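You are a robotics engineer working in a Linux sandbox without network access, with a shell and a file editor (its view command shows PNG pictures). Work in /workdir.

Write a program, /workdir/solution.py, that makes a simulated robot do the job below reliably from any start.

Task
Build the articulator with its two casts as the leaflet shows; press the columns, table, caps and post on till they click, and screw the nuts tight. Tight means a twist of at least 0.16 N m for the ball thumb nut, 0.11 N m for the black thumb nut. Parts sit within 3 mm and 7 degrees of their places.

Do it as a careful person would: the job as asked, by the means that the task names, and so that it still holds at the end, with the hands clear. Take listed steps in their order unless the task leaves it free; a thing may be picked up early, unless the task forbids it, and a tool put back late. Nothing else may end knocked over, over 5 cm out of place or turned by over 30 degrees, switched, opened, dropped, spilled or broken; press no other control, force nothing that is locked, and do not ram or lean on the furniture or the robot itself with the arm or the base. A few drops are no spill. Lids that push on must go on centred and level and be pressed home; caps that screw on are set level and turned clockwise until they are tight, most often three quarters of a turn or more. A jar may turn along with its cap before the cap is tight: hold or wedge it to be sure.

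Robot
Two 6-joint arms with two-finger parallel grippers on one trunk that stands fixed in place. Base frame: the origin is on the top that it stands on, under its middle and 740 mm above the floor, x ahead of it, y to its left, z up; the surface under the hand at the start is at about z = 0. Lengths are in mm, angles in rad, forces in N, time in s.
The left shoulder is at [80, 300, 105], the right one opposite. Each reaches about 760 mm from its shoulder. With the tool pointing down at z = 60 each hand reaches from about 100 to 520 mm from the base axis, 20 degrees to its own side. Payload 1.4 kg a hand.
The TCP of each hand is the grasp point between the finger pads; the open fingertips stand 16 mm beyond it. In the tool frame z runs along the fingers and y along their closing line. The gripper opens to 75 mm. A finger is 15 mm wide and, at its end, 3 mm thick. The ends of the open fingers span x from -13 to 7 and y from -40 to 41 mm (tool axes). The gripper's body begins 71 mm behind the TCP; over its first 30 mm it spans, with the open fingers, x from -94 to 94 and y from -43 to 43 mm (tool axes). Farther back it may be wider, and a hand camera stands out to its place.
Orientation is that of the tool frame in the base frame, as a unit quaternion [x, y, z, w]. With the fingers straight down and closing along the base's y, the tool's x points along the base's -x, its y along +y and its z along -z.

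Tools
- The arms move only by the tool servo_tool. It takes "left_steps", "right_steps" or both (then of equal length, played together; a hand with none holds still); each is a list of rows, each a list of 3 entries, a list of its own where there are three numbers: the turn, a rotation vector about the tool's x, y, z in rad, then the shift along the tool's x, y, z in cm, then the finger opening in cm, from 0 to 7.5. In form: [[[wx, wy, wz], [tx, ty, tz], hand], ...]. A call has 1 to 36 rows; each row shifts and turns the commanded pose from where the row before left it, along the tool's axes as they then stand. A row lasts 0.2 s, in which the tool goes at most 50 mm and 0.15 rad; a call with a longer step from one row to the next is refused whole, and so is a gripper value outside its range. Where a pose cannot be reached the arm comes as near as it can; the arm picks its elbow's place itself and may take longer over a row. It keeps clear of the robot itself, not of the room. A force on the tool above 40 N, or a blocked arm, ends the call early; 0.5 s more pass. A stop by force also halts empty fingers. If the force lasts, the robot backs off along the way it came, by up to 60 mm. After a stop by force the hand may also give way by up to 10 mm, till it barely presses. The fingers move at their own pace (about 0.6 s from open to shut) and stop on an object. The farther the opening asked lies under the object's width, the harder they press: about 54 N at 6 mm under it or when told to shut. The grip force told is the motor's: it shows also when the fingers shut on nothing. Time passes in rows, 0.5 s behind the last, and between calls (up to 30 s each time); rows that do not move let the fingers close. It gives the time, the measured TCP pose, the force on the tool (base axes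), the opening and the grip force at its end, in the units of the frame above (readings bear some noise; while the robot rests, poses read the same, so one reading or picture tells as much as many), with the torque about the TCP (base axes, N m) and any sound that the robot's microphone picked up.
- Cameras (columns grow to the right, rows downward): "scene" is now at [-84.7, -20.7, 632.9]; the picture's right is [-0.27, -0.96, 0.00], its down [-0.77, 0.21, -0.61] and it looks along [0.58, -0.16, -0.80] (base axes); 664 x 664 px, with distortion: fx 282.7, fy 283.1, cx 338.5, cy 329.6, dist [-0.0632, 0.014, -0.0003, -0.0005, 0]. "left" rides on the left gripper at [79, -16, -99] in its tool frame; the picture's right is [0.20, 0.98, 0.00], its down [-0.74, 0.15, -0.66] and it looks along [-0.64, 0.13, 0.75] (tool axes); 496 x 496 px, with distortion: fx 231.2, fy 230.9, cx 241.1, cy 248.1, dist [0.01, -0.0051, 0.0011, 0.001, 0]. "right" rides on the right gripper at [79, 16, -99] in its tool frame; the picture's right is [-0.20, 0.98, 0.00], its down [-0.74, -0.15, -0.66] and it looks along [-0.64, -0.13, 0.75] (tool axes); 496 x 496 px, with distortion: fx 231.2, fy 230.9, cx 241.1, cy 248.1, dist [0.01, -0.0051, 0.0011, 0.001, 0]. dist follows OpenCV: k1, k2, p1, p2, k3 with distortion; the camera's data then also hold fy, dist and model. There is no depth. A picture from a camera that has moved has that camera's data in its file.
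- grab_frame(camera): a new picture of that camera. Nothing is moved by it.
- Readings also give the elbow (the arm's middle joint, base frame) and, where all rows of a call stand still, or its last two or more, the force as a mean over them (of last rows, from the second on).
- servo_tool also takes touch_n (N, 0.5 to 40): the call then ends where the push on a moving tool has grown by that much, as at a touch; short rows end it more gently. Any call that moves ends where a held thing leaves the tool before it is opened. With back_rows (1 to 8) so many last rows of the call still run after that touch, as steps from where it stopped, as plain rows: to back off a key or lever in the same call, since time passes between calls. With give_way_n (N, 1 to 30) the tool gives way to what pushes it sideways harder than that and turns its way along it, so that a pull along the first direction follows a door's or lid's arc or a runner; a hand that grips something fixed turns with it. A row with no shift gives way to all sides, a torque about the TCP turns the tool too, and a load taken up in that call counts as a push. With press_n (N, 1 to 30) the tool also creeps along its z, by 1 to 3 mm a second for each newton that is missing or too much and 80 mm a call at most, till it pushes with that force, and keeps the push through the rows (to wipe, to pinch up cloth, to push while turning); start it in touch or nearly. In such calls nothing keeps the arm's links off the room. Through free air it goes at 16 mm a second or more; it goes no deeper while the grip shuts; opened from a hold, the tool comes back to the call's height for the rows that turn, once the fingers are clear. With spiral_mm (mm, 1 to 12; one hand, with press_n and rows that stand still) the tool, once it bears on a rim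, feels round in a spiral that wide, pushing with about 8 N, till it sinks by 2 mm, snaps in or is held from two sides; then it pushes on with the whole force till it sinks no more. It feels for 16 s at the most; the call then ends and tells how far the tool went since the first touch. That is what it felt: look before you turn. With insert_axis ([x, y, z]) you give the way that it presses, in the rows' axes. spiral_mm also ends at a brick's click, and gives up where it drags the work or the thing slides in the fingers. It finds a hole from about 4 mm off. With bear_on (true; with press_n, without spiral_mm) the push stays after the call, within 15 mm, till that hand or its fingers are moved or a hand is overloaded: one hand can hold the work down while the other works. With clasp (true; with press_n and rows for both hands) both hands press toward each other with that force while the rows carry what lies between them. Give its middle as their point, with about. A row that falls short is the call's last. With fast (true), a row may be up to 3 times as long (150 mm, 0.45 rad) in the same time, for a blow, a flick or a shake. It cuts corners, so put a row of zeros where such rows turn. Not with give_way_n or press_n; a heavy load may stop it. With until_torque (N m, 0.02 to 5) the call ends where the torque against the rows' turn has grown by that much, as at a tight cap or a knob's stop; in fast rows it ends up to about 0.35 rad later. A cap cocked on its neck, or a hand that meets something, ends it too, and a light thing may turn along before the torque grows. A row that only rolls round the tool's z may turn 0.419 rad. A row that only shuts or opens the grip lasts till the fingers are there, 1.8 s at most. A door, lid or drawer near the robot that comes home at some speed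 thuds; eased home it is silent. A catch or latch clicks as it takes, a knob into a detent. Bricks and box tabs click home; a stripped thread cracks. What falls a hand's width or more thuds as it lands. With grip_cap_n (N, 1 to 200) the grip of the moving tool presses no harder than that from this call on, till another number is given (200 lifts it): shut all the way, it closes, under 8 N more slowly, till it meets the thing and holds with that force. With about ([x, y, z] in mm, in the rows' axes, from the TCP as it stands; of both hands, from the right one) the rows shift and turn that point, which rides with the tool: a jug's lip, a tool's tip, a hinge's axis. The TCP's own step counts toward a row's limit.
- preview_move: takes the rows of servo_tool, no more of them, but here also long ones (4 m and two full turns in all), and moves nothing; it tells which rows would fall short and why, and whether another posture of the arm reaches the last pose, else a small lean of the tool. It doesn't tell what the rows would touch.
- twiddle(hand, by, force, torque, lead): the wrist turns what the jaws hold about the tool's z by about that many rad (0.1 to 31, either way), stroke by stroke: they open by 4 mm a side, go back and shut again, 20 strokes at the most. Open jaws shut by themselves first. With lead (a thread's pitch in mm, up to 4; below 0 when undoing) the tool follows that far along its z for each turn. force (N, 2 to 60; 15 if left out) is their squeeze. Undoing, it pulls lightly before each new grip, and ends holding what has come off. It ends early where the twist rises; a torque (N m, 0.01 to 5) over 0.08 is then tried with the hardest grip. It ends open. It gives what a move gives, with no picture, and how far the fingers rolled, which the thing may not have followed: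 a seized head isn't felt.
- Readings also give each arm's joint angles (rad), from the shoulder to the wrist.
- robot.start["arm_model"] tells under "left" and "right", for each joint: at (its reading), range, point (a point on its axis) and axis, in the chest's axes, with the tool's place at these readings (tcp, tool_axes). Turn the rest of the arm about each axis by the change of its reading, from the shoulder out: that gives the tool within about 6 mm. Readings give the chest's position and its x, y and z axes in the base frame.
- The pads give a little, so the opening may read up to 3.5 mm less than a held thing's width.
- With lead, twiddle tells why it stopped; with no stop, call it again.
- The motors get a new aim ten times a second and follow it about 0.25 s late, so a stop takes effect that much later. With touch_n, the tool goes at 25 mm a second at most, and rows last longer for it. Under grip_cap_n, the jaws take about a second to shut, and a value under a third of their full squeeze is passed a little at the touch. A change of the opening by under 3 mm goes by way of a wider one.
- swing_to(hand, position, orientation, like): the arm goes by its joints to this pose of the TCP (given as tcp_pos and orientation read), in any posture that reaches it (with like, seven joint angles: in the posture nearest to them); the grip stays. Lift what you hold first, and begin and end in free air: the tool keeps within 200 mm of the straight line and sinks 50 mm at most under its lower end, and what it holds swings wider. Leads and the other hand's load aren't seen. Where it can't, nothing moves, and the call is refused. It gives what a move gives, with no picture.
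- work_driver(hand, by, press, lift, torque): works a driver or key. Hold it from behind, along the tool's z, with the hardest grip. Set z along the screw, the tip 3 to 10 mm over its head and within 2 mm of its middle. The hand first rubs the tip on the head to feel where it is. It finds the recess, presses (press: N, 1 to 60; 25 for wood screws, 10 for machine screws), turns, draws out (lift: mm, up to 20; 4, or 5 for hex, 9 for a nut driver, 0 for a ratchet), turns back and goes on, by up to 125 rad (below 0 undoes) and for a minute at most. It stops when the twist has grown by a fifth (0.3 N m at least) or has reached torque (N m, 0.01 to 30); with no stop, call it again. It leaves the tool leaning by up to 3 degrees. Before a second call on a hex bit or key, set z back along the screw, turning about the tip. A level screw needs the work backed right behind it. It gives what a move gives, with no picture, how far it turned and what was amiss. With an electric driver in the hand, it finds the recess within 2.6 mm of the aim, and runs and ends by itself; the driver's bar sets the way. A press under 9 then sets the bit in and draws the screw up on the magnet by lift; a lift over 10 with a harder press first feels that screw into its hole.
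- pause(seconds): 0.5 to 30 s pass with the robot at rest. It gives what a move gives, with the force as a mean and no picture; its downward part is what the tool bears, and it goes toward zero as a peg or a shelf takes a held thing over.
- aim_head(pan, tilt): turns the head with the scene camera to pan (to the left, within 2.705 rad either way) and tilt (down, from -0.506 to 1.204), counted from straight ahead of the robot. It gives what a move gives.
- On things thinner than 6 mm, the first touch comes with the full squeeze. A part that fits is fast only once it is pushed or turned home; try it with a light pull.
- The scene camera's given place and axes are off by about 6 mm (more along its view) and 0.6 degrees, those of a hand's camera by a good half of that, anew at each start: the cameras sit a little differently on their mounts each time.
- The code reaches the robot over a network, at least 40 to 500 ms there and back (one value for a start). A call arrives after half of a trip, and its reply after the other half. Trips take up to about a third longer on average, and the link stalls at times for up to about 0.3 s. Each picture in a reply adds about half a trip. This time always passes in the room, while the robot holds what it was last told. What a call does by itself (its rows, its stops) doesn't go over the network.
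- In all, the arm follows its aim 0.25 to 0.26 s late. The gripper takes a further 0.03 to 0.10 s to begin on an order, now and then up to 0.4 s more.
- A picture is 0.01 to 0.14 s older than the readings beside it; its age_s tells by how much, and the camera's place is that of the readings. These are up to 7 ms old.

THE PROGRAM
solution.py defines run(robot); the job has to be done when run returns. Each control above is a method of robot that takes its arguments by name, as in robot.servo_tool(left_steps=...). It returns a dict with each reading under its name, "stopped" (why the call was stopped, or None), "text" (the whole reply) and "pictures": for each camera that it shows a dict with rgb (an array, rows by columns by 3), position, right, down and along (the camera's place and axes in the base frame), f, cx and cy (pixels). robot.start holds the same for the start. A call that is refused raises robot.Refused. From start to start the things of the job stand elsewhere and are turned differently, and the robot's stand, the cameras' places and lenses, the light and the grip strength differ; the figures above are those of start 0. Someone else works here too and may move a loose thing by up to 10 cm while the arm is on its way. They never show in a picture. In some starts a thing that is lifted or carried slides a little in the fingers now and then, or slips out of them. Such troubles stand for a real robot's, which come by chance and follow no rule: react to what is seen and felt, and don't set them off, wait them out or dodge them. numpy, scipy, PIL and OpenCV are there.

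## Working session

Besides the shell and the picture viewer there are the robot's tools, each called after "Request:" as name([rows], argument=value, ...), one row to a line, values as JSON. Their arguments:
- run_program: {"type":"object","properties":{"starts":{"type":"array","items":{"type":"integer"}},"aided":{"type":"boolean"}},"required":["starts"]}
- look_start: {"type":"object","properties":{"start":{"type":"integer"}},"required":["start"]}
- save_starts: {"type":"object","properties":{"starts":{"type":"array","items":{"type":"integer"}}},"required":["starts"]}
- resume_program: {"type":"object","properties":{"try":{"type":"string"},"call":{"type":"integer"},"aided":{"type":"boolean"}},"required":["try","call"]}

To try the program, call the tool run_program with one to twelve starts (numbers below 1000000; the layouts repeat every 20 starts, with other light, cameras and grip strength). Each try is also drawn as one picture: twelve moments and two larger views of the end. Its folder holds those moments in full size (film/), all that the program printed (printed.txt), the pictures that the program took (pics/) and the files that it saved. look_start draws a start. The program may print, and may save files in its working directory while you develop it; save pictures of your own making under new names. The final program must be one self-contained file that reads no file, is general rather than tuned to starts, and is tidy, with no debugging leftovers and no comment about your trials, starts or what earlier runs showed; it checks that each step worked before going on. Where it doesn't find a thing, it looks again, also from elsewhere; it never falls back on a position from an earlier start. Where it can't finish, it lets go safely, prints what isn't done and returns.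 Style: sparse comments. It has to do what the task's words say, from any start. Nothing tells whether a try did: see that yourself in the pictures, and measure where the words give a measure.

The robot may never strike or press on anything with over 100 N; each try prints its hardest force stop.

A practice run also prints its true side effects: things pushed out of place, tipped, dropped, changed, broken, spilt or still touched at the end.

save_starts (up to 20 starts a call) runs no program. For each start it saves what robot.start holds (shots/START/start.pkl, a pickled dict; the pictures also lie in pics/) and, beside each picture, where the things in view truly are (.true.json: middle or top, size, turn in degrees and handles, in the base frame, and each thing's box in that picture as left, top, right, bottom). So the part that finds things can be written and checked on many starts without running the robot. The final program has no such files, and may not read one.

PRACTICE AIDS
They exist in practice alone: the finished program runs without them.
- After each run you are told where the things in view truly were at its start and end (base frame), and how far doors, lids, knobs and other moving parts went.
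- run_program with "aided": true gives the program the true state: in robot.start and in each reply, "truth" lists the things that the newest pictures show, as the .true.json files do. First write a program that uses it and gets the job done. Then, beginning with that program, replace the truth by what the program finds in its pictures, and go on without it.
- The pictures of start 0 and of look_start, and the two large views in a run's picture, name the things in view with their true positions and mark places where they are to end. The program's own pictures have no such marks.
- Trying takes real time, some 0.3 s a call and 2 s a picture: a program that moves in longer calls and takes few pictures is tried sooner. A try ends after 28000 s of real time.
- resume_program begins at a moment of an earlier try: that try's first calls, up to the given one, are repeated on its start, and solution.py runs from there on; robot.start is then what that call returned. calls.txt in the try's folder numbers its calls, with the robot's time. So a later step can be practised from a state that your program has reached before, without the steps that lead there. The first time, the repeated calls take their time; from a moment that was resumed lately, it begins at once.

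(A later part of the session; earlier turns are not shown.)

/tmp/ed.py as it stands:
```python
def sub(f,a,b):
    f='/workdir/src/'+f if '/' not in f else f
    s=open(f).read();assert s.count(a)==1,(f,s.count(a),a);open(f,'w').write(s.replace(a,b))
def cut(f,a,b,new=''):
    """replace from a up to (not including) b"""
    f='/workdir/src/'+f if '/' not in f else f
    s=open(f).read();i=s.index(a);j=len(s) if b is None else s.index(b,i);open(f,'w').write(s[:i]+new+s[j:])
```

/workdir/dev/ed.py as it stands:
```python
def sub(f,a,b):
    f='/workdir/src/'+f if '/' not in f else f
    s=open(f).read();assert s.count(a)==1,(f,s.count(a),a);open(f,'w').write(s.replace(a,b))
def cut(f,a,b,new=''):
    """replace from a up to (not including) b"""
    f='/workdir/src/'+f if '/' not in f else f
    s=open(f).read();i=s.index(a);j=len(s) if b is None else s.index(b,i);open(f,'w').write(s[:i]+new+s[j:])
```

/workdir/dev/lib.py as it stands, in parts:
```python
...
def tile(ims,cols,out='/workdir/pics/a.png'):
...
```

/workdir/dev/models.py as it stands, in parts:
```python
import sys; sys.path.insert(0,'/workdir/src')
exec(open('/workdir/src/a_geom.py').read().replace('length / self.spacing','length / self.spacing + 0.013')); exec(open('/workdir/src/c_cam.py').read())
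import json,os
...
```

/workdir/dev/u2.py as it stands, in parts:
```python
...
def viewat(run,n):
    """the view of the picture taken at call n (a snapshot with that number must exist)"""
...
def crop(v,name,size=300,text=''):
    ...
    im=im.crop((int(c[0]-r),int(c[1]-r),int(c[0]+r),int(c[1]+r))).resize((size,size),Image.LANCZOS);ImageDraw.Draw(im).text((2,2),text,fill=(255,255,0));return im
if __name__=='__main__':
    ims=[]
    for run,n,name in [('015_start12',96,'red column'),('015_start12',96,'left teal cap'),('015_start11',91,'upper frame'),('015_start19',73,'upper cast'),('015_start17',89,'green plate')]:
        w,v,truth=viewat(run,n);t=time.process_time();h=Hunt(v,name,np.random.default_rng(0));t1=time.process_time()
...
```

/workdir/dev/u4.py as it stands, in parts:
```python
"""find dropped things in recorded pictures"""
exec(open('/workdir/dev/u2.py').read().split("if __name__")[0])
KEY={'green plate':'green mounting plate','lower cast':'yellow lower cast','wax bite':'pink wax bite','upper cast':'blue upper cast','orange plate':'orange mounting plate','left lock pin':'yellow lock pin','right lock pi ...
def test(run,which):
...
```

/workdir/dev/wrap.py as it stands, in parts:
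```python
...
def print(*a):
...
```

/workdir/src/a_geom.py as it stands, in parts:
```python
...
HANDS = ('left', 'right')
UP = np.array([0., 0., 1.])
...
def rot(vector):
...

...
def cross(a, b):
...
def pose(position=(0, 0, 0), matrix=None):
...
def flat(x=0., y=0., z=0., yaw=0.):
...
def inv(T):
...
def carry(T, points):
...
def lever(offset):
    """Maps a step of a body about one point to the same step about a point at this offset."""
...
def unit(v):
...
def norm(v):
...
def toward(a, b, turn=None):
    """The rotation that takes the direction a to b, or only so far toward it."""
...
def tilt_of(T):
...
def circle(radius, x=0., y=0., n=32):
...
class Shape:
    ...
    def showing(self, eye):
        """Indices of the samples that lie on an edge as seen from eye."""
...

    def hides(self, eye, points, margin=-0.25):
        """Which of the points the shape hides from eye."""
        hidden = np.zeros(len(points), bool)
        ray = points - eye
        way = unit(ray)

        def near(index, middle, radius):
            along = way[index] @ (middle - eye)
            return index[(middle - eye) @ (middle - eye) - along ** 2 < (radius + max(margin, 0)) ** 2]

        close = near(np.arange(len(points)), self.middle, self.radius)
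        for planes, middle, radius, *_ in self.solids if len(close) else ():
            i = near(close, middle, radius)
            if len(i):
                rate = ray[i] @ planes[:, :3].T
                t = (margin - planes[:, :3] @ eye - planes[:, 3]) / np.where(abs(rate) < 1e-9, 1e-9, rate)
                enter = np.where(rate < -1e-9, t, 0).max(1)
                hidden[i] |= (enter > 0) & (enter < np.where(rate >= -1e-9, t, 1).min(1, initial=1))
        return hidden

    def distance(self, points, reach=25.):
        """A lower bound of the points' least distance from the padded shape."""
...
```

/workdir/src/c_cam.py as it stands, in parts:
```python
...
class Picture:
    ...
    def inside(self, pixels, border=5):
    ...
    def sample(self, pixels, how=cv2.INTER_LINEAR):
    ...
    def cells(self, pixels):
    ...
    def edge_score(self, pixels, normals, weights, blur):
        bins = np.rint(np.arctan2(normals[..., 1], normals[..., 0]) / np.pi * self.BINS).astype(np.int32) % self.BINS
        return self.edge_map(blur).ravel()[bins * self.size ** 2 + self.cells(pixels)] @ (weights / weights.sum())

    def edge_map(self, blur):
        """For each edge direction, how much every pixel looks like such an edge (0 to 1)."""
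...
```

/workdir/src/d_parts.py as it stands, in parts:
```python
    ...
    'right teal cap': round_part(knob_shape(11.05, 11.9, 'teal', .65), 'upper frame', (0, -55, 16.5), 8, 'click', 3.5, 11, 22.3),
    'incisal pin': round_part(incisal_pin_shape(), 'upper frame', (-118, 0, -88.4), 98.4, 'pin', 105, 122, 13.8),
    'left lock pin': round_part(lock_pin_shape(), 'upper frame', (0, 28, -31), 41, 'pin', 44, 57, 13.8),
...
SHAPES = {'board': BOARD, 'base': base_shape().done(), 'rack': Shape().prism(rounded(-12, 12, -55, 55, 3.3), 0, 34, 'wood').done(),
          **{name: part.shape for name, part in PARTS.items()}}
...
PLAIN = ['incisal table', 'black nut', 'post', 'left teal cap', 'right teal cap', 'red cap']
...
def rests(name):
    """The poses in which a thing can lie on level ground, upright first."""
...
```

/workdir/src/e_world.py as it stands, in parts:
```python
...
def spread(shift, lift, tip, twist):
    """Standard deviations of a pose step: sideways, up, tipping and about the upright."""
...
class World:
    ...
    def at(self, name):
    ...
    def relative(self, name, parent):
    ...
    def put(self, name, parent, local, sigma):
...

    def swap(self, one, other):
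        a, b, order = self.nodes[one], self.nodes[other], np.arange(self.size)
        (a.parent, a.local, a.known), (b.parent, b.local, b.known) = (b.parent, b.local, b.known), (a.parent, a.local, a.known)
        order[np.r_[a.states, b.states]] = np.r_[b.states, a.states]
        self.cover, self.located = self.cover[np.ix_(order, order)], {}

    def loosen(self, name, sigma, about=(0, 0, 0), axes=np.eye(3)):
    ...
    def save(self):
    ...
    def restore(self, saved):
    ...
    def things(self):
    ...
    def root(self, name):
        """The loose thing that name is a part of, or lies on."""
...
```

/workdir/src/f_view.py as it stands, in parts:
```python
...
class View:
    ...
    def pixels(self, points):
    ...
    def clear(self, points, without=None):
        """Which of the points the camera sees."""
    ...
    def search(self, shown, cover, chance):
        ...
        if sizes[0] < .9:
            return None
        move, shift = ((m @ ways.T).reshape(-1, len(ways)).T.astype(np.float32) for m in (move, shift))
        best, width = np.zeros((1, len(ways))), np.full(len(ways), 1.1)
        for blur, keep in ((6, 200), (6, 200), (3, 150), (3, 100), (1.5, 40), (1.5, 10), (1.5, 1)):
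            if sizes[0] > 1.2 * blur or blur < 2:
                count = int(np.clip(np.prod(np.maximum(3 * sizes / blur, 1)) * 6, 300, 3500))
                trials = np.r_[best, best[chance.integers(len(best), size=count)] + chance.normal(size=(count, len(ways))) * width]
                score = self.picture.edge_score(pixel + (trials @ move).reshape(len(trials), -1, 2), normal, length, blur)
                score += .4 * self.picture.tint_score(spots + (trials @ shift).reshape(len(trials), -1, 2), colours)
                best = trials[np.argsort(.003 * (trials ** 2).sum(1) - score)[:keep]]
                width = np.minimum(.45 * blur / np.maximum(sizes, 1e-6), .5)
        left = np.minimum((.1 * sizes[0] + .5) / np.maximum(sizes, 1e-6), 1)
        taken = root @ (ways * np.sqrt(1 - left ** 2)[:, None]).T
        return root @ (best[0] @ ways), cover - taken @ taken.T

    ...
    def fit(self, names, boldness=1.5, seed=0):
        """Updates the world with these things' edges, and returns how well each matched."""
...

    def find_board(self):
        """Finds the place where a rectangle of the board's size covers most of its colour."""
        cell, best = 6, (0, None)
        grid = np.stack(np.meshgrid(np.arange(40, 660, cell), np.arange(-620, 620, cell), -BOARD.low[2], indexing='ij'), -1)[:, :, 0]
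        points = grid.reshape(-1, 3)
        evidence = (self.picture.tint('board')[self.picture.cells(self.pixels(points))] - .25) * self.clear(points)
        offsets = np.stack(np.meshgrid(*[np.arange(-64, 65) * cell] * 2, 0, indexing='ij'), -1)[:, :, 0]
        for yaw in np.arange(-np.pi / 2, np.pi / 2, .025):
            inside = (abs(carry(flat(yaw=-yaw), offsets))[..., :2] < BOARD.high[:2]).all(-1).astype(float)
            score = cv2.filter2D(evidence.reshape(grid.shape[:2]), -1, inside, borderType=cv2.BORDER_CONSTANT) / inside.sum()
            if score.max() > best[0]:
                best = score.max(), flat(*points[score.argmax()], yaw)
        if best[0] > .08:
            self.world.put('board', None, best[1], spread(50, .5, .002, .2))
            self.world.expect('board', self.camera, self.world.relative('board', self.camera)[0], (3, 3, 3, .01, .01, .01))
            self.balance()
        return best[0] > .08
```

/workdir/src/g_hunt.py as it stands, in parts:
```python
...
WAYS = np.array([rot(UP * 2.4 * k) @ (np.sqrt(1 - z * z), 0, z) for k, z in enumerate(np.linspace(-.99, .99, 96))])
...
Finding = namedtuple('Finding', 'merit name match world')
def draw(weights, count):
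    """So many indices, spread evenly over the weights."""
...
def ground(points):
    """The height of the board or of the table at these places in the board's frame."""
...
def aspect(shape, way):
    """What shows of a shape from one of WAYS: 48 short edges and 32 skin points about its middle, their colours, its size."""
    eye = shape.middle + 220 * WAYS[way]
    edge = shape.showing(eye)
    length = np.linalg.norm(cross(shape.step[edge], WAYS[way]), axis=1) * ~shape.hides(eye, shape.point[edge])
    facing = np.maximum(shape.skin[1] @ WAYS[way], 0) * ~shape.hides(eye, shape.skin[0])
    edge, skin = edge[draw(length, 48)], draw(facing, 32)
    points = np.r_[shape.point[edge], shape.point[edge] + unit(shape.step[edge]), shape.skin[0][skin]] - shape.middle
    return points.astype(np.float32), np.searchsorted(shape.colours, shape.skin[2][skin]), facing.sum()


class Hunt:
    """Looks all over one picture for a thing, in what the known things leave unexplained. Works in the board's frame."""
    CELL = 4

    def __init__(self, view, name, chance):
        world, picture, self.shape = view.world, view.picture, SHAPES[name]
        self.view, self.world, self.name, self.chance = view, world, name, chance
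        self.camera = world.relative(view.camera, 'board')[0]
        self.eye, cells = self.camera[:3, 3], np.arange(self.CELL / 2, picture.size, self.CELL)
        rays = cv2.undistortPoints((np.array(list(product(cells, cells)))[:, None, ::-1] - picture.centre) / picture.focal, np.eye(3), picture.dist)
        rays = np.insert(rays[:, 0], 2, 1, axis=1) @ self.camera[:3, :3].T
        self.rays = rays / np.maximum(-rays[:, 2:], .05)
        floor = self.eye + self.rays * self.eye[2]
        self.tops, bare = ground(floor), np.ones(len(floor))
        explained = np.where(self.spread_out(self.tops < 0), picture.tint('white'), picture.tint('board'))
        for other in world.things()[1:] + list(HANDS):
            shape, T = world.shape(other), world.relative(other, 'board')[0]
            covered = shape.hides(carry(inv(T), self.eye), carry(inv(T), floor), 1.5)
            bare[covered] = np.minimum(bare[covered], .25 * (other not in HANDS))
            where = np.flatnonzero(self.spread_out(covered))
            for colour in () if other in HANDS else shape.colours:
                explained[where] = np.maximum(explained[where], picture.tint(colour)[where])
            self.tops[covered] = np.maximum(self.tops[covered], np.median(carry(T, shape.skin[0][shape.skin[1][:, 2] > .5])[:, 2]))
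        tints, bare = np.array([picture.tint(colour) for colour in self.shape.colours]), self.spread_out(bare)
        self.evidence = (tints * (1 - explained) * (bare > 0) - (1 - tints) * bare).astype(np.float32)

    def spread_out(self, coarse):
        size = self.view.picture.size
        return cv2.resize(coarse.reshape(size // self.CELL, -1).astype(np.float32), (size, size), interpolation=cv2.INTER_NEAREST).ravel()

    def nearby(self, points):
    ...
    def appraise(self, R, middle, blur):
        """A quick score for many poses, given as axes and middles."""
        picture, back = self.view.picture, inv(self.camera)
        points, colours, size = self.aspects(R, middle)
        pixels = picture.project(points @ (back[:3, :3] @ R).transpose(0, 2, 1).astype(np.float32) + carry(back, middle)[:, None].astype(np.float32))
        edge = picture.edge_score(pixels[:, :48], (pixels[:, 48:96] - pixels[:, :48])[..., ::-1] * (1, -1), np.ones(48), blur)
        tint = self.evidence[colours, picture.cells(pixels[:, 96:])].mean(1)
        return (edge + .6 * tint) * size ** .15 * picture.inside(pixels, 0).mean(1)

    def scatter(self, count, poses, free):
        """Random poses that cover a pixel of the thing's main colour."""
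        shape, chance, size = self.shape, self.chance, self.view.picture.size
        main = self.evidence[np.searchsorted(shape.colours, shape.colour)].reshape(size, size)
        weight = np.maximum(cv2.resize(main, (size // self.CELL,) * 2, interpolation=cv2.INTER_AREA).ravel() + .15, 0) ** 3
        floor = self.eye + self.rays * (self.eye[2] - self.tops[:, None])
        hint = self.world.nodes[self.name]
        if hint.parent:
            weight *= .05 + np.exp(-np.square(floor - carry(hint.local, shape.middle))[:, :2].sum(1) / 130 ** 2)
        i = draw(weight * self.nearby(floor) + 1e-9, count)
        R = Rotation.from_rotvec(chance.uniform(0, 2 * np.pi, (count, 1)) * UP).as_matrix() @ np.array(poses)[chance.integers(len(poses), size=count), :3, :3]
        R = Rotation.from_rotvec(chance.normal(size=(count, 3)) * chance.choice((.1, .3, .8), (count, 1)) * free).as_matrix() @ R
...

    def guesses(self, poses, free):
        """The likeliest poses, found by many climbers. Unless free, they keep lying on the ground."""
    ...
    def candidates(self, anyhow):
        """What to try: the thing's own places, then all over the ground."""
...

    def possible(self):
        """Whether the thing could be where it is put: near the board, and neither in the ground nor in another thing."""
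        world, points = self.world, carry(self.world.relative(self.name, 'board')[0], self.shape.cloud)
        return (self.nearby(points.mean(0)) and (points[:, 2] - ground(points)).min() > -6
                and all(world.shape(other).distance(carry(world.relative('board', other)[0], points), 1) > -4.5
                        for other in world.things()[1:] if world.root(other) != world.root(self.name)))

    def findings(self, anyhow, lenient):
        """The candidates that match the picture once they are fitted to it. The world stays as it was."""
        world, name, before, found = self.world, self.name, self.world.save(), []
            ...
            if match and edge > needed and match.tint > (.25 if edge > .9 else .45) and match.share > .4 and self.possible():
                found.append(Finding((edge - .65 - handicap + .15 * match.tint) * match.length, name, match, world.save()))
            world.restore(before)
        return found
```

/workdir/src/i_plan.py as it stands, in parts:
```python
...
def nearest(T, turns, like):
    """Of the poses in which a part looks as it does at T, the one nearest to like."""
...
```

View /workdir/pics/a.png

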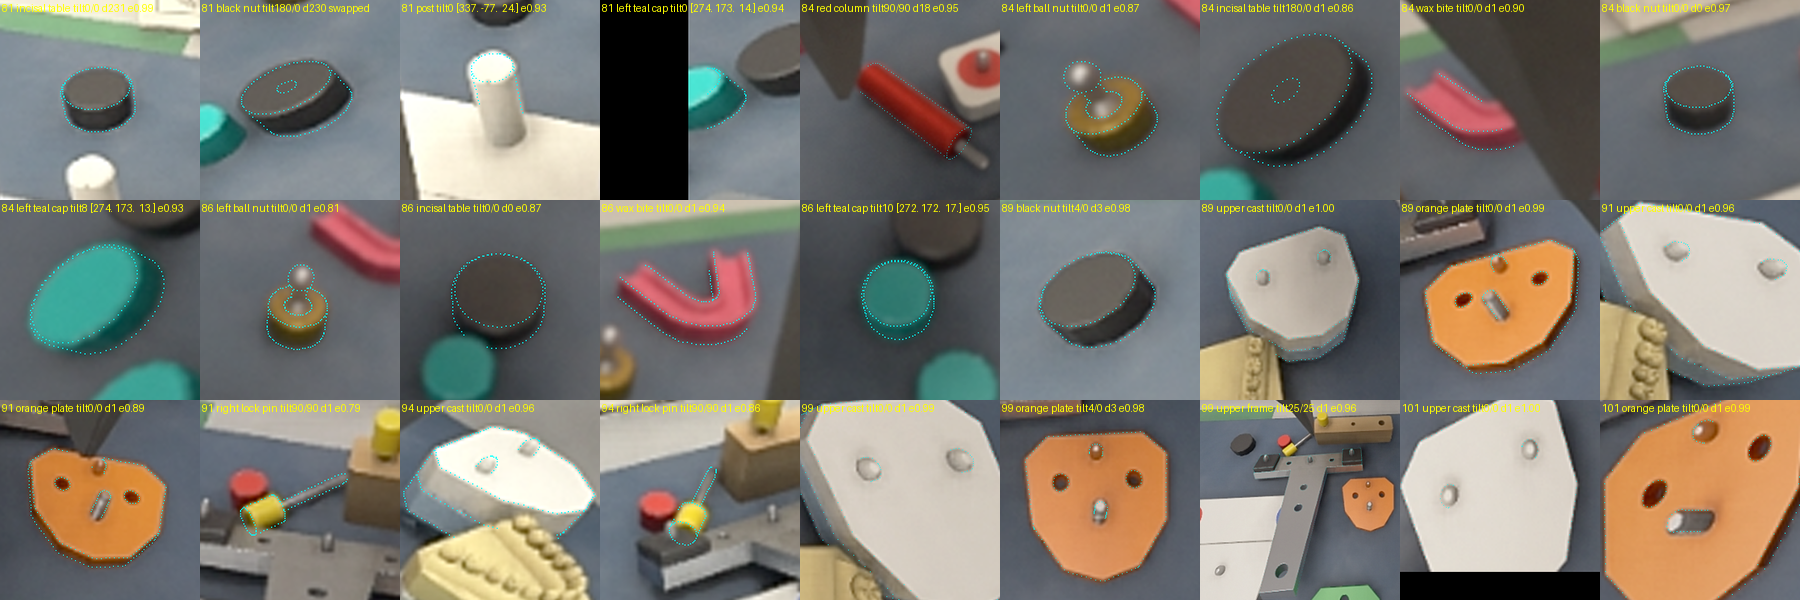

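View /workdir/pics/b.png

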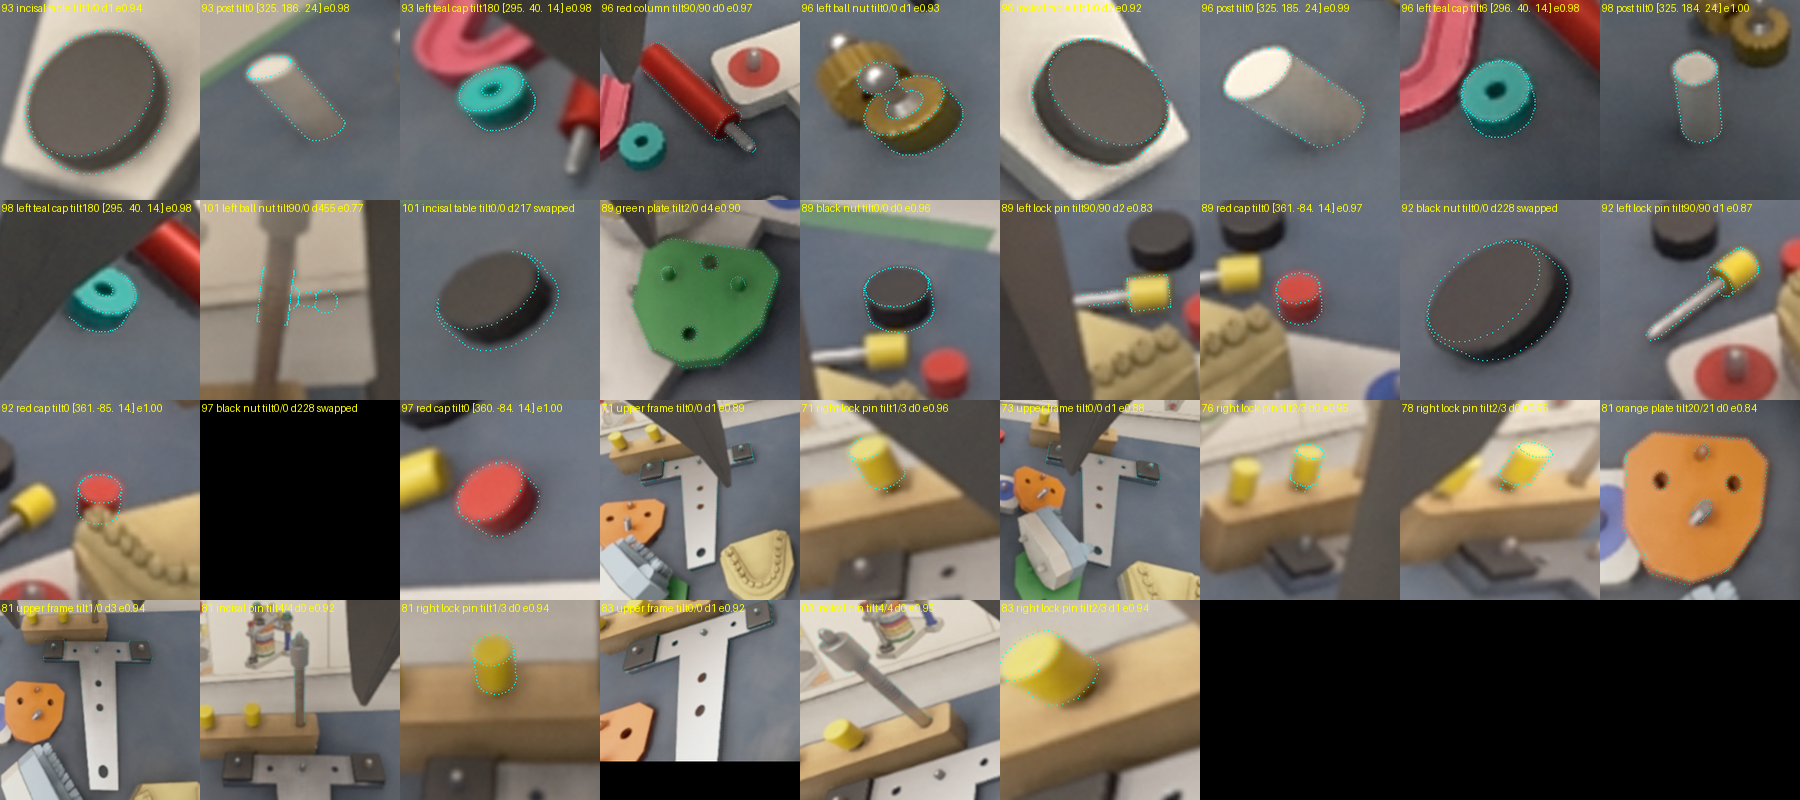

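```bash
cd /workdir; python3 - <<'E'
exec(open('/workdir/dev/ed.py').read())
cut('g_hunt.py',"    def possible(","    def findings(",'''    def possible(self):
        """Whether the thing could be where it is put: near the board, and neither in the ground nor in another thing."""
        world, T = self.world, self.world.relative(self.name, 'board')[0]
        points, cores = carry(T, self.shape.cloud), carry(T, [solid.middle for solid in self.shape.solids])
        others = [(world.shape(n), world.relative('board', n)[0]) for n in world.things()[1:] if world.root(n) != world.root(self.name)]
        return (self.nearby(points.mean(0)) and (points[:, 2] - ground(points)).min() > -6
                and all(shape.distance(carry(back, points), 1) > -4.5 and shape.distance(carry(back, cores), 1) > -3.2 for shape, back in others))

''')
sub('g_hunt.py',"(edge - .65 - handicap + .15 * match.tint)","(edge - .6 - 2 * handicap + .15 * match.tint)")
sub('g_hunt.py',"""                found.append(Finding(""","""                self.view.face(name)
                found.append(Finding(""")
sub('f_view.py',"    def find_board(",'''    def face(self, name):
        """Takes a plain knob to be the other way up if the end that shows says so: only its foot has a hole."""
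        shape, eye = SHAPES[name], self.world.relative(self.camera, name)[0][:3, 3]
        top, ring = eye[2] > shape.middle[2], circle(1, n=8)
        points = carry(self.world.at(name), np.c_[np.r_[1.3 * ring, 5.4 * ring], np.full(16, top * shape.high[2])])
        if name in PLAIN and abs(unit(eye - shape.middle)[2]) > .45 and self.clear(points, name).all():
            hole, rim = self.picture.sample(self.pixels(points)).reshape(2, 8, 3).sum(2)
            if (hole.mean() < .8 * np.median(rim)) == top:
                self.world.flip(name)

    def find_board(''')
sub('e_world.py',"    def swap(self",'''    def flip(self, name):
        node = self.nodes[name]
        A = lever(node.local[:3, 2] * node.shape.high[2])
        node.local, self.located = node.local @ pose(node.shape.high[2] * UP, rot((np.pi, 0, 0))), {}
        self.cover[node.states] = A @ self.cover[node.states]
        self.cover[:, node.states] = self.cover[:, node.states] @ A.T

    def swap(self''')
E
python3 - <<'E'
exec(open('/workdir/dev/u2.py').read().split("if __name__")[0])
ims=[]
for run,n,name in [('015_start17',89,'lower cast'),('015_start17',92,'lower cast'),('015_start19',73,'upper cast'),('015_start19',81,'upper cast'),('015_start11',91,'upper frame'),('015_start11',91,'incisal pin'),('015_start17',92,'green plate'),('015_start8',84,'post')]:
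    w,v,truth=viewat(run,n);h=Hunt(v,name,np.random.default_rng(0));b=w.save();out=[]
    for g in list(h.candidates(True)):
        w.put(name,g.parent,g.local,np.zeros(6));w.loosen(name,g.sigma,g.pivot);m=v.fit([name]).get(name)
        if m: out.append(((m.edge-.5+.3*m.tint)*m.length**.5,np.round(m,2),h.possible(),w.save(),g.handicap))
        w.restore(b)
    out.sort(key=lambda o:-o[0])
    for o in out[:2]:
        w.restore(o[3]);ims.append(crop(v,name,300,f'{name} {o[1]} {o[2]} {o[4]:.2f}'))
tile(ims,6)
print([ (x['name'],x['centre'],x['tilt']) for x in viewat('015_start11',101)[2] if 'pin' in x['name']])
E
```

```text
[('pink wax bite', [327.0, 60.0, 14.0], 0), ('yellow lock pin', [415.0, -170.0, 37.0], 0), ('yellow lock pin', [407.0, -134.0, 15.0], 90), ('incisal pin', [112.0, -163.0, 6.0], 88)]
```

View /workdir/pics/a.png

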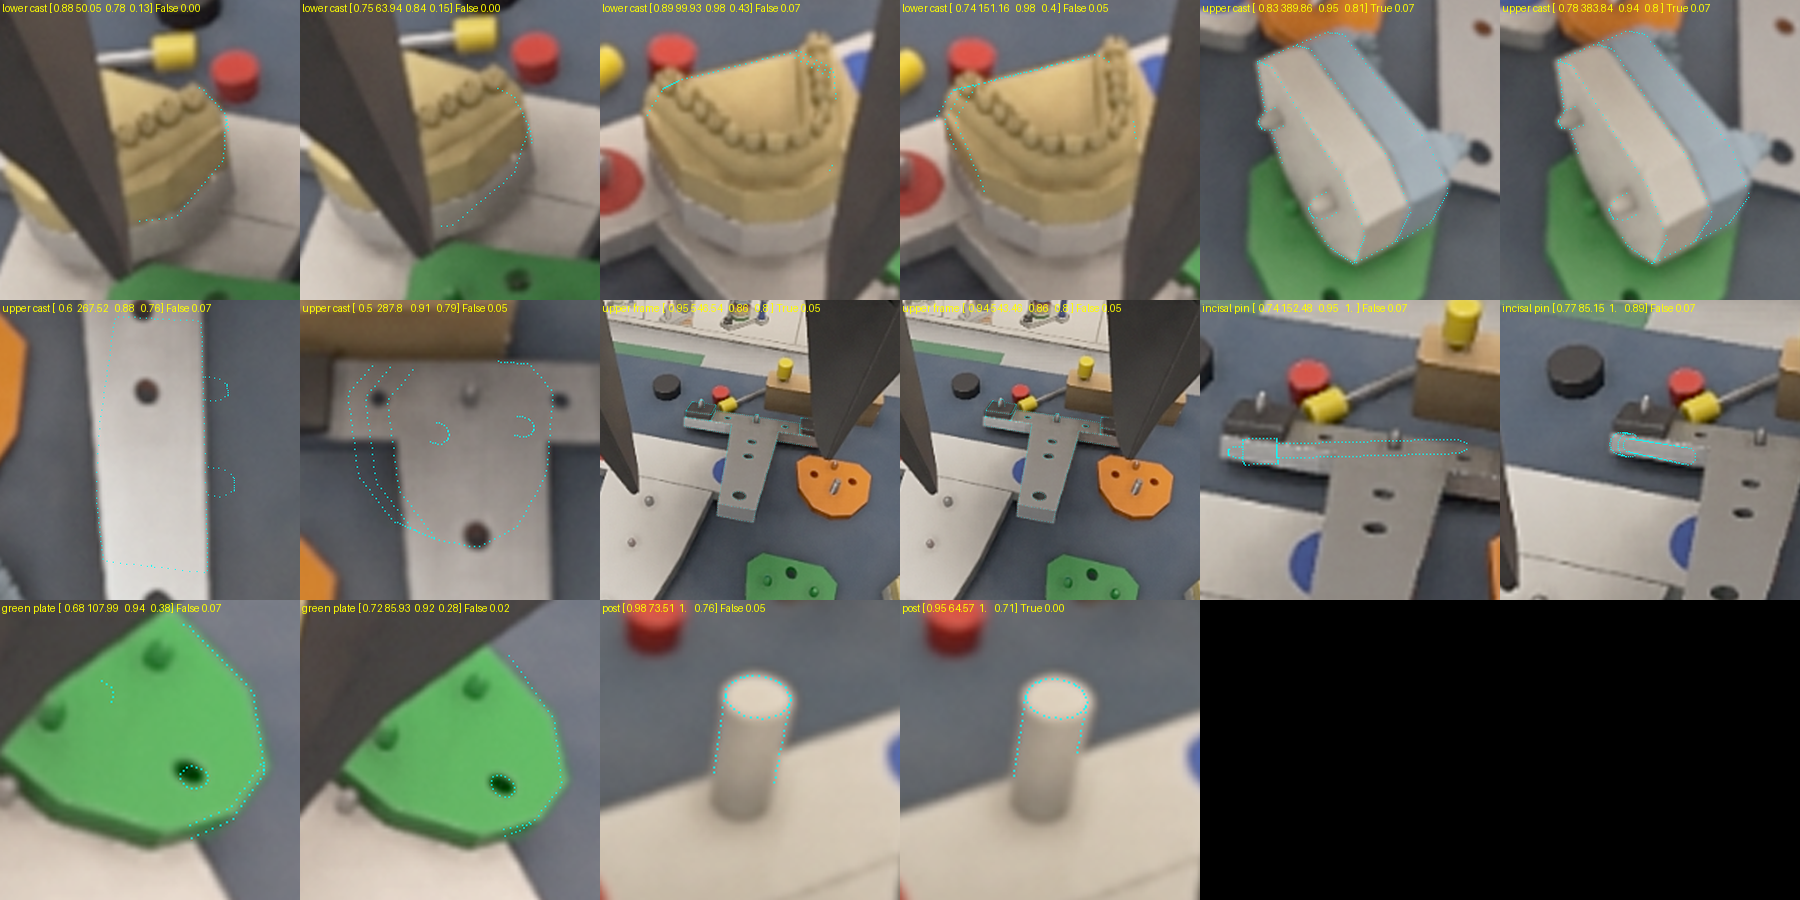

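```bash
cd /workdir; python3 - <<'E'
exec(open('/workdir/dev/u2.py').read().split("if __name__")[0])
ims=[]
for run,n,name,key in [('015_start17',92,'lower cast','yellow lower cast'),('015_start17',97,'lower cast','yellow lower cast')]:
    w,v,truth=viewat(run,n);x=[x for x in truth if x['name']==key];print(x)
    if not x: continue
    x=x[0];h=Hunt(v,name,np.random.default_rng(0));b=w.save()
    B=inv(w.at('board'))@nearest(w.at('board'),2,np.eye(4))@inv(flat(305,-85,8))
    T=B@flat(*x['centre'],np.radians(x['yaw']+90))@pose(-SHAPES[name].middle)
    w.put(name,'board',T,spread(3,3,.1,.1));m=v.fit([name]).get(name);T=w.nodes[name].local;print(m,T[:3,3],h.possible());ims.append(crop(v,name,300))
    print([h.appraise(T[None,:3,:3],carry(T,SHAPES[name].middle)[None],bl) for bl in (6,3,1.5)])
    w.restore(b)
    for free in (0,1):
      for G in h.guesses(rests(name),bool(free)):
        print(free,G[:3,3],round(np.degrees(tilt_of(G))),[h.appraise(G[None,:3,:3],carry(G,SHAPES[name].middle)[None],bl).round(2) for bl in (6,3,1.5)])
    ev=h.evidence.reshape(-1,496,496)
    for e in ev: ims.append(Image.fromarray(((e+1)*127).astype(np.uint8)).rotate(180).resize((300,300)).convert('RGB'))
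    ims.append(Image.fromarray(np.clip(h.tops.reshape(124,124)*5+60,0,255).astype(np.uint8)).rotate(180).resize((300,300)).convert('RGB'))
tile(ims,4)
E
```

```text
[{'name': 'yellow lower cast', 'centre': [284.0, -72.0, 51.0], 'size': [64.0, 55.0, 40.0], 'yaw': -102.0, 'tilt': 8, 'foot_top_z': [25.0, 76.0]}]
Match(edge=np.float64(0.9743482564696718), length=np.float64(224.85266891920597), tint=np.float32(0.9113018), share=np.float64(0.5303030303030303)) [-22.22  11.64  22.71] True
[array([2.17]), array([1.68]), array([1.24])]
0 [-4.81  0.59  0.  ] 0 [array([2.5]), array([1.97]), array([1.42])]
0 [-0.75 -3.01  0.  ] 0 [array([2.43]), array([1.9]), array([1.37])]
0 [-7.15  4.26  0.  ] 0 [array([2.39]), array([1.87]), array([1.37])]
0 [-4.14  2.91  0.  ] 0 [array([2.34]), array([1.82]), array([1.36])]
1 [13.35 -6.35 -0.73] 45 [array([2.58]), array([2.13]), array([1.66])]
1 [ 27.73 -13.09 -16.74] 47 [array([2.62]), array([2.16]), array([1.65])]
1 [ 11.23 -14.33   0.9 ] 51 [array([2.59]), array([2.11]), array([1.63])]
1 [ 10.58 -15.11   2.17] 54 [array([2.56]), array([2.1]), array([1.62])]
1 [  9.1  -10.1   -4.79] 37 [array([2.56]), array([2.1]), array([1.61])]
1 [ 53.22 -49.04 -48.93] 51 [array([2.59]), array([2.13]), array([1.6])]
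1 [  9.97 -10.54  -4.11] 37 [array([2.56]), array([2.08]), array([1.59])]
[{'name': 'yellow lower cast', 'centre': [284.0, -72.0, 51.0], 'size': [64.0, 55.0, 40.0], 'yaw': -102.0, 'tilt': 8, 'foot_top_z': [25.0, 76.0]}]
Match(edge=np.float64(0.9598806511874141), length=np.float64(492.2029190317392), tint=np.float32(0.88121724), share=np.float64(0.572992700729927)) [-22.61  12.28  24.11] True
[array([1.93]), array([1.65]), array([1.28])]
0 [-13.15  16.41   0.  ] 0 [array([2.14]), array([1.71]), array([1.28])]
0 [-15.88  20.71   0.  ] 0 [array([2.14]), array([1.71]), array([1.27])]
0 [-13.87  16.33  -0.  ] 0 [array([2.09]), array([1.67]), array([1.25])]
0 [-11.78  18.     0.  ] 0 [array([2.14]), array([1.66]), array([1.23])]
1 [-18.4   15.14  -6.11] 24 [array([2.28]), array([1.93]), array([1.46])]
1 [ -6.5   59.09 -35.15] 25 [array([2.28]), array([1.91]), array([1.45])]
1 [-19.3   17.61  -3.37] 21 [array([2.33]), array([1.98]), array([1.45])]
1 [-22.81  29.4  -28.17] 30 [array([2.33]), array([1.93]), array([1.43])]
1 [-18.83  14.56 -11.62] 30 [array([2.3]), array([1.9]), array([1.43])]
1 [-21.36  16.91  -3.32] 24 [array([2.34]), array([1.91]), array([1.41])]
1 [-13.6   28.14 -21.48] 18 [array([2.28]), array([1.87]), array([1.39])]
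```

View /workdir/pics/a.png

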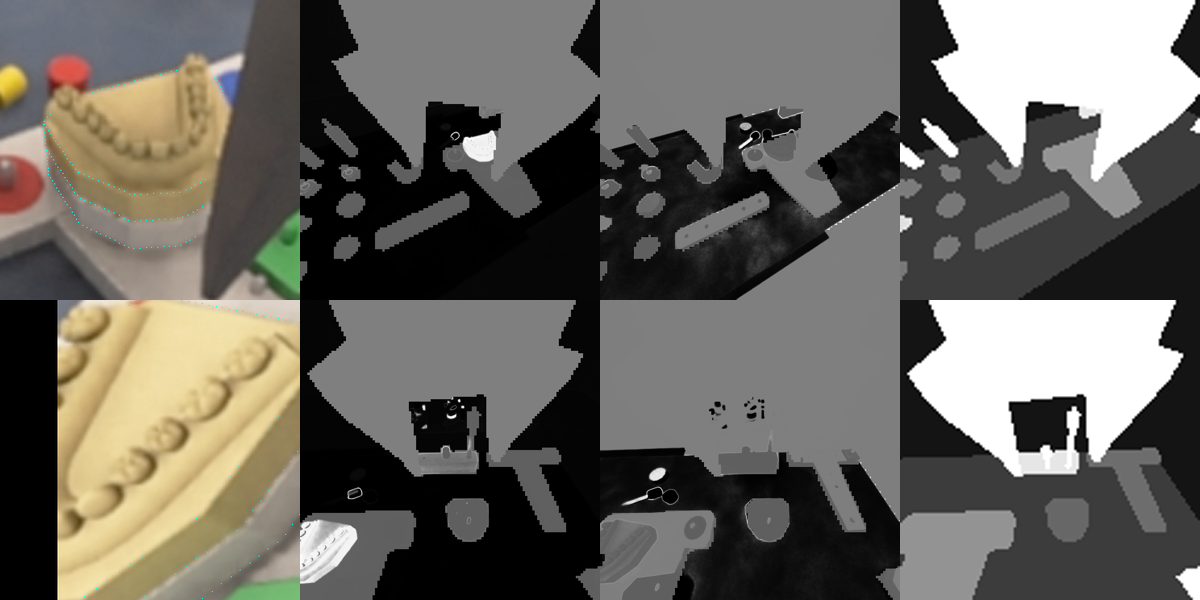

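```bash
cd /workdir; python3 - <<'E'
exec(open('/workdir/dev/ed.py').read())
sub('a_geom.py','''    def hides(self, eye, points, margin=-0.25):
        """Which of the points the shape hides from eye."""
        hidden = np.zeros(len(points), bool)
        ray = points - eye
''','''    def hides(self, eye, points, margin=-0.25):
        return self.sight(eye, points, margin) < 1

    def sight(self, eye, points, margin):
        """Which share of the way from eye to each point is free of the shape."""
        free, ray = np.ones(len(points)), points - eye
''')
sub('a_geom.py','''                hidden[i] |= (enter > 0) & (enter < np.where(rate >= -1e-9, t, 1).min(1, initial=1))
        return hidden''','''                free[i] = np.where((enter > 0) & (enter < np.minimum(np.where(rate >= -1e-9, t, 1).min(1), free[i])), enter, free[i])
        return free''')
sub('c_cam.py',"return self.edge_map(blur).ravel()[bins * self.size ** 2 + self.cells(pixels)] @ (weights / weights.sum())","return (self.edge_map(blur).ravel()[bins * self.size ** 2 + self.cells(pixels)] * weights).mean(-1)")
sub('f_view.py',"normal, length, blur)","normal, length / length.mean(), blur)")
cut('g_hunt.py','    """What shows of a shape','class Hunt','''    """What shows of a shape from one of WAYS, about its middle: both ends of 48 short edges, 32 points on its skin
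    and 16 just outside its outline; the skin's colours; its size."""
    eye, around = shape.middle + 220 * WAYS[way], np.c_[circle(1, n=16), np.zeros(16)] @ toward(UP, WAYS[way]).T
    edge = shape.showing(eye)
    length = np.linalg.norm(cross(shape.step[edge], WAYS[way]), axis=1) * ~shape.hides(eye, shape.point[edge])
    facing = np.maximum(shape.skin[1] @ WAYS[way], 0) * ~shape.hides(eye, shape.skin[0])
    edge, skin = edge[draw(length, 48)], draw(facing, 32)
    halo = shape.corners[(shape.corners @ around.T).argmax(0)] + 3.5 * around
    points = np.r_[shape.point[edge], shape.point[edge] + unit(shape.step[edge]), shape.skin[0][skin], halo] - shape.middle
    return points.astype(np.float32), np.searchsorted(shape.colours, shape.skin[2][skin]), facing.sum()


''')
cut('g_hunt.py','''            covered = shape.hides(''','''    def spread_out''','''            free = shape.sight(carry(inv(T), self.eye), carry(inv(T), floor), 1.5)
            bare[free < 1] = np.minimum(bare[free < 1], .25 * (other not in HANDS))
            self.tops[free < 1] = np.maximum(self.tops, self.eye[2] * (1 - free) - 1.5)[free < 1]
            where = np.flatnonzero(self.spread_out(free < 1))
            for colour in () if other in HANDS else shape.colours:
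                explained[where] = np.maximum(explained[where], picture.tint(colour)[where])
        tints, bare = np.array([picture.tint(colour) for colour in self.shape.colours]), self.spread_out(bare)
        self.evidence = (tints * (1 - explained) * (bare > 0) - (1 - tints) * bare).astype(np.float32)
        self.main, self.behind = self.evidence[self.shape.colours.index(self.shape.colour)], self.spread_out(self.tops - 5)

''')
cut('g_hunt.py','''        edge = picture.edge_score(pixels[:, :48]''','''    def scatter''','''        cells = picture.cells(pixels)
        shown = ((points @ R[:, 2, :, None])[..., 0] + middle[:, 2:] > self.behind[cells]) & picture.inside(pixels, 0)
        edge = picture.edge_score(pixels[:, :48], (pixels[:, 48:96] - pixels[:, :48])[..., ::-1] * (1, -1), shown[:, :48], blur)
        tint = (self.evidence[colours, cells[:, 96:128]] * shown[:, 96:128]).mean(1)
        return (edge + .6 * tint - .6 * np.maximum(self.main[cells[:, 128:]], 0).mean(1)) * size ** .15

''')
sub('g_hunt.py','''        main = self.evidence[np.searchsorted(shape.colours, shape.colour)].reshape(size, size)
        weight = np.maximum(cv2.resize(main, (size''','''        weight = np.maximum(cv2.resize(self.main.reshape(size, size), (size''')
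E
(python3 dev/u4.py a 8 11 > /tmp/a.txt 2>&1 &  python3 dev/u4.py b 12 17 19 > /tmp/b.txt 2>&1; wait; cat /tmp/a.txt /tmp/b.txt | cut -c1-330)
```

```text
start8 79 41s incisal table tilt47/0 d303 e0.88 | black nut tilt15/0 d381 e0.81 -- miss ['red column', 'left ball nut', 'wax bite', 'post', 'left teal cap']
start8 81 36s red column tilt90/90 d1 e0.96 | incisal table tilt0/0 d231 e0.99 | black nut tilt4/0 d235 swapped | post tilt1 [322. -85.  41.] e1.00 | left teal cap tilt90 [272. 167.  19.] e0.93 -- miss ['left ball nut', 'wax bite']
start8 84 33s red column tilt90/90 d1 e0.93 | left ball nut tilt0/0 d1 e0.86 | incisal table tilt0/0 d232 e0.97 | wax bite tilt0/0 d2 e0.89 | black nut tilt5/0 d231 swapped | post tilt95 [321. -88.  43.] e0.94 | left teal cap tilt7 [274. 173.  14.] e0.93 -- miss []
start8 86 37s left ball nut tilt0/0 d1 e0.82 | incisal table tilt0/0 d0 e0.88 | wax bite tilt0/0 d1 e0.93 | black nut tilt37/0 d238 e0.88 | post tilt1 [319. -87.  43.] e0.99 | left teal cap tilt10 [272. 172.  17.] e0.92 -- miss ['red column']
start8 89 37s incisal table tilt0/0 d230 e0.90 | black nut tilt1/0 d4 e0.86 -- miss ['red column', 'left ball nut', 'wax bite', 'post', 'left teal cap']
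start8 91 38s  -- miss ['red column', 'left ball nut', 'incisal table', 'wax bite', 'black nut', 'post', 'left teal cap']
start11 89 23s upper cast tilt0/0 d1 e0.96 | orange plate tilt0/0 d1 e0.99 | upper frame tilt25/25 d2 e0.96 | incisal pin tilt88/88 d415 e0.89 | right lock pin tilt55/90 d24 e0.81 -- miss []
start11 91 22s upper cast tilt0/0 d1 e0.95 | orange plate tilt0/0 d1 e0.89 | upper frame tilt25/25 d0 e0.97 | right lock pin tilt90/90 d1 e0.86 -- miss ['incisal pin']
start11 94 16s upper cast tilt0/0 d1 e0.96 | right lock pin tilt90/90 d1 e0.85 -- miss ['orange plate', 'upper frame', 'incisal pin']
start11 96 18s right lock pin tilt48/90 d508 e0.90 -- miss ['upper cast', 'orange plate', 'upper frame', 'incisal pin']
start11 99 19s upper cast tilt0/0 d1 e0.98 | orange plate tilt0/0 d1 e0.86 | upper frame tilt25/25 d1 e0.96 -- miss ['incisal pin', 'right lock pin']
start11 101 22s upper cast tilt0/0 d1 e1.00 | orange plate tilt0/0 d1 e0.99 | incisal pin tilt88/88 d408 e0.88 -- miss ['upper frame', 'right lock pin']
start12 91 27s incisal table tilt0/0 d217 swapped -- miss ['red column', 'left ball nut', 'post', 'left teal cap']
start12 93 23s incisal table tilt1/0 d1 e0.92 | post tilt0 [325. 186.  24.] e0.98 | left teal cap tilt180 [295.  40.  14.] e0.98 -- miss ['red column', 'left ball nut']
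start12 96 25s red column tilt90/90 d0 e0.94 | left ball nut tilt90/86 d0 e0.82 | incisal table tilt1/0 d2 e0.92 | post tilt0 [325. 185.  24.] e0.97 | left teal cap tilt180 [296.  40.  14.] e0.94 -- miss []
start12 98 22s left ball nut tilt120/86 d7 e0.92 | incisal table tilt39/0 d93 e0.84 | post tilt0 [325. 184.  24.] e1.00 | left teal cap tilt180 [295.  40.  14.] e0.98 -- miss ['red column']
start12 101 25s incisal table tilt0/0 d217 swapped -- miss ['red column', 'left ball nut', 'post', 'left teal cap']
start12 103 24s  -- miss ['red column', 'left ball nut', 'incisal table', 'post', 'left teal cap']
start17 87 26s black nut tilt160/0 d380 e0.83 | left lock pin tilt85/0 d226 e0.87 -- miss ['green plate', 'lower cast', 'red cap']
start17 89 24s green plate tilt1/0 d1 e0.92 | black nut tilt0/0 d228 swapped | left lock pin tilt90/90 d2 e0.83 | red cap tilt0 [361. -84.  14.] e0.97 -- miss ['lower cast']
start17 92 23s lower cast tilt6/8 d5 e0.91 | black nut tilt0/0 d228 swapped | left lock pin tilt90/90 d1 e0.88 | red cap tilt0 [361. -85.  14.] e0.98 -- miss ['green plate']
start17 94 24s lower cast tilt7/8 d4 e0.94 | black nut tilt25/0 d240 e0.93 -- miss ['green plate', 'left lock pin', 'red cap']
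start17 97 25s black nut tilt0/0 d228 swapped | red cap tilt0 [360. -84.  14.] e1.00 -- miss ['green plate', 'lower cast', 'left lock pin']
start17 99 20s  -- miss ['green plate', 'lower cast', 'black nut', 'left lock pin', 'red cap']
start19 71 18s upper cast tilt90/90 d1 e0.94 | upper frame tilt0/0 d1 e0.91 -- miss ['orange plate', 'incisal pin', 'right lock pin']
start19 73 18s upper frame tilt0/0 d1 e0.88 -- miss ['upper cast', 'orange plate', 'incisal pin', 'right lock pin']
start19 76 18s right lock pin tilt2/3 d0 e0.95 -- miss ['upper cast', 'orange plate', 'upper frame', 'incisal pin']
start19 78 19s right lock pin tilt2/3 d0 e0.95 -- miss ['upper cast', 'orange plate', 'upper frame', 'incisal pin']
start19 81 20s orange plate tilt20/21 d0 e0.85 | upper frame tilt0/0 d1 e0.96 | incisal pin tilt4/4 d0 e0.94 | right lock pin tilt1/3 d0 e0.95 -- miss ['upper cast']
start19 83 18s upper frame tilt0/0 d1 e0.91 | incisal pin tilt4/4 d0 e0.95 | right lock pin tilt2/3 d1 e0.94 -- miss ['upper cast', 'orange plate']
```

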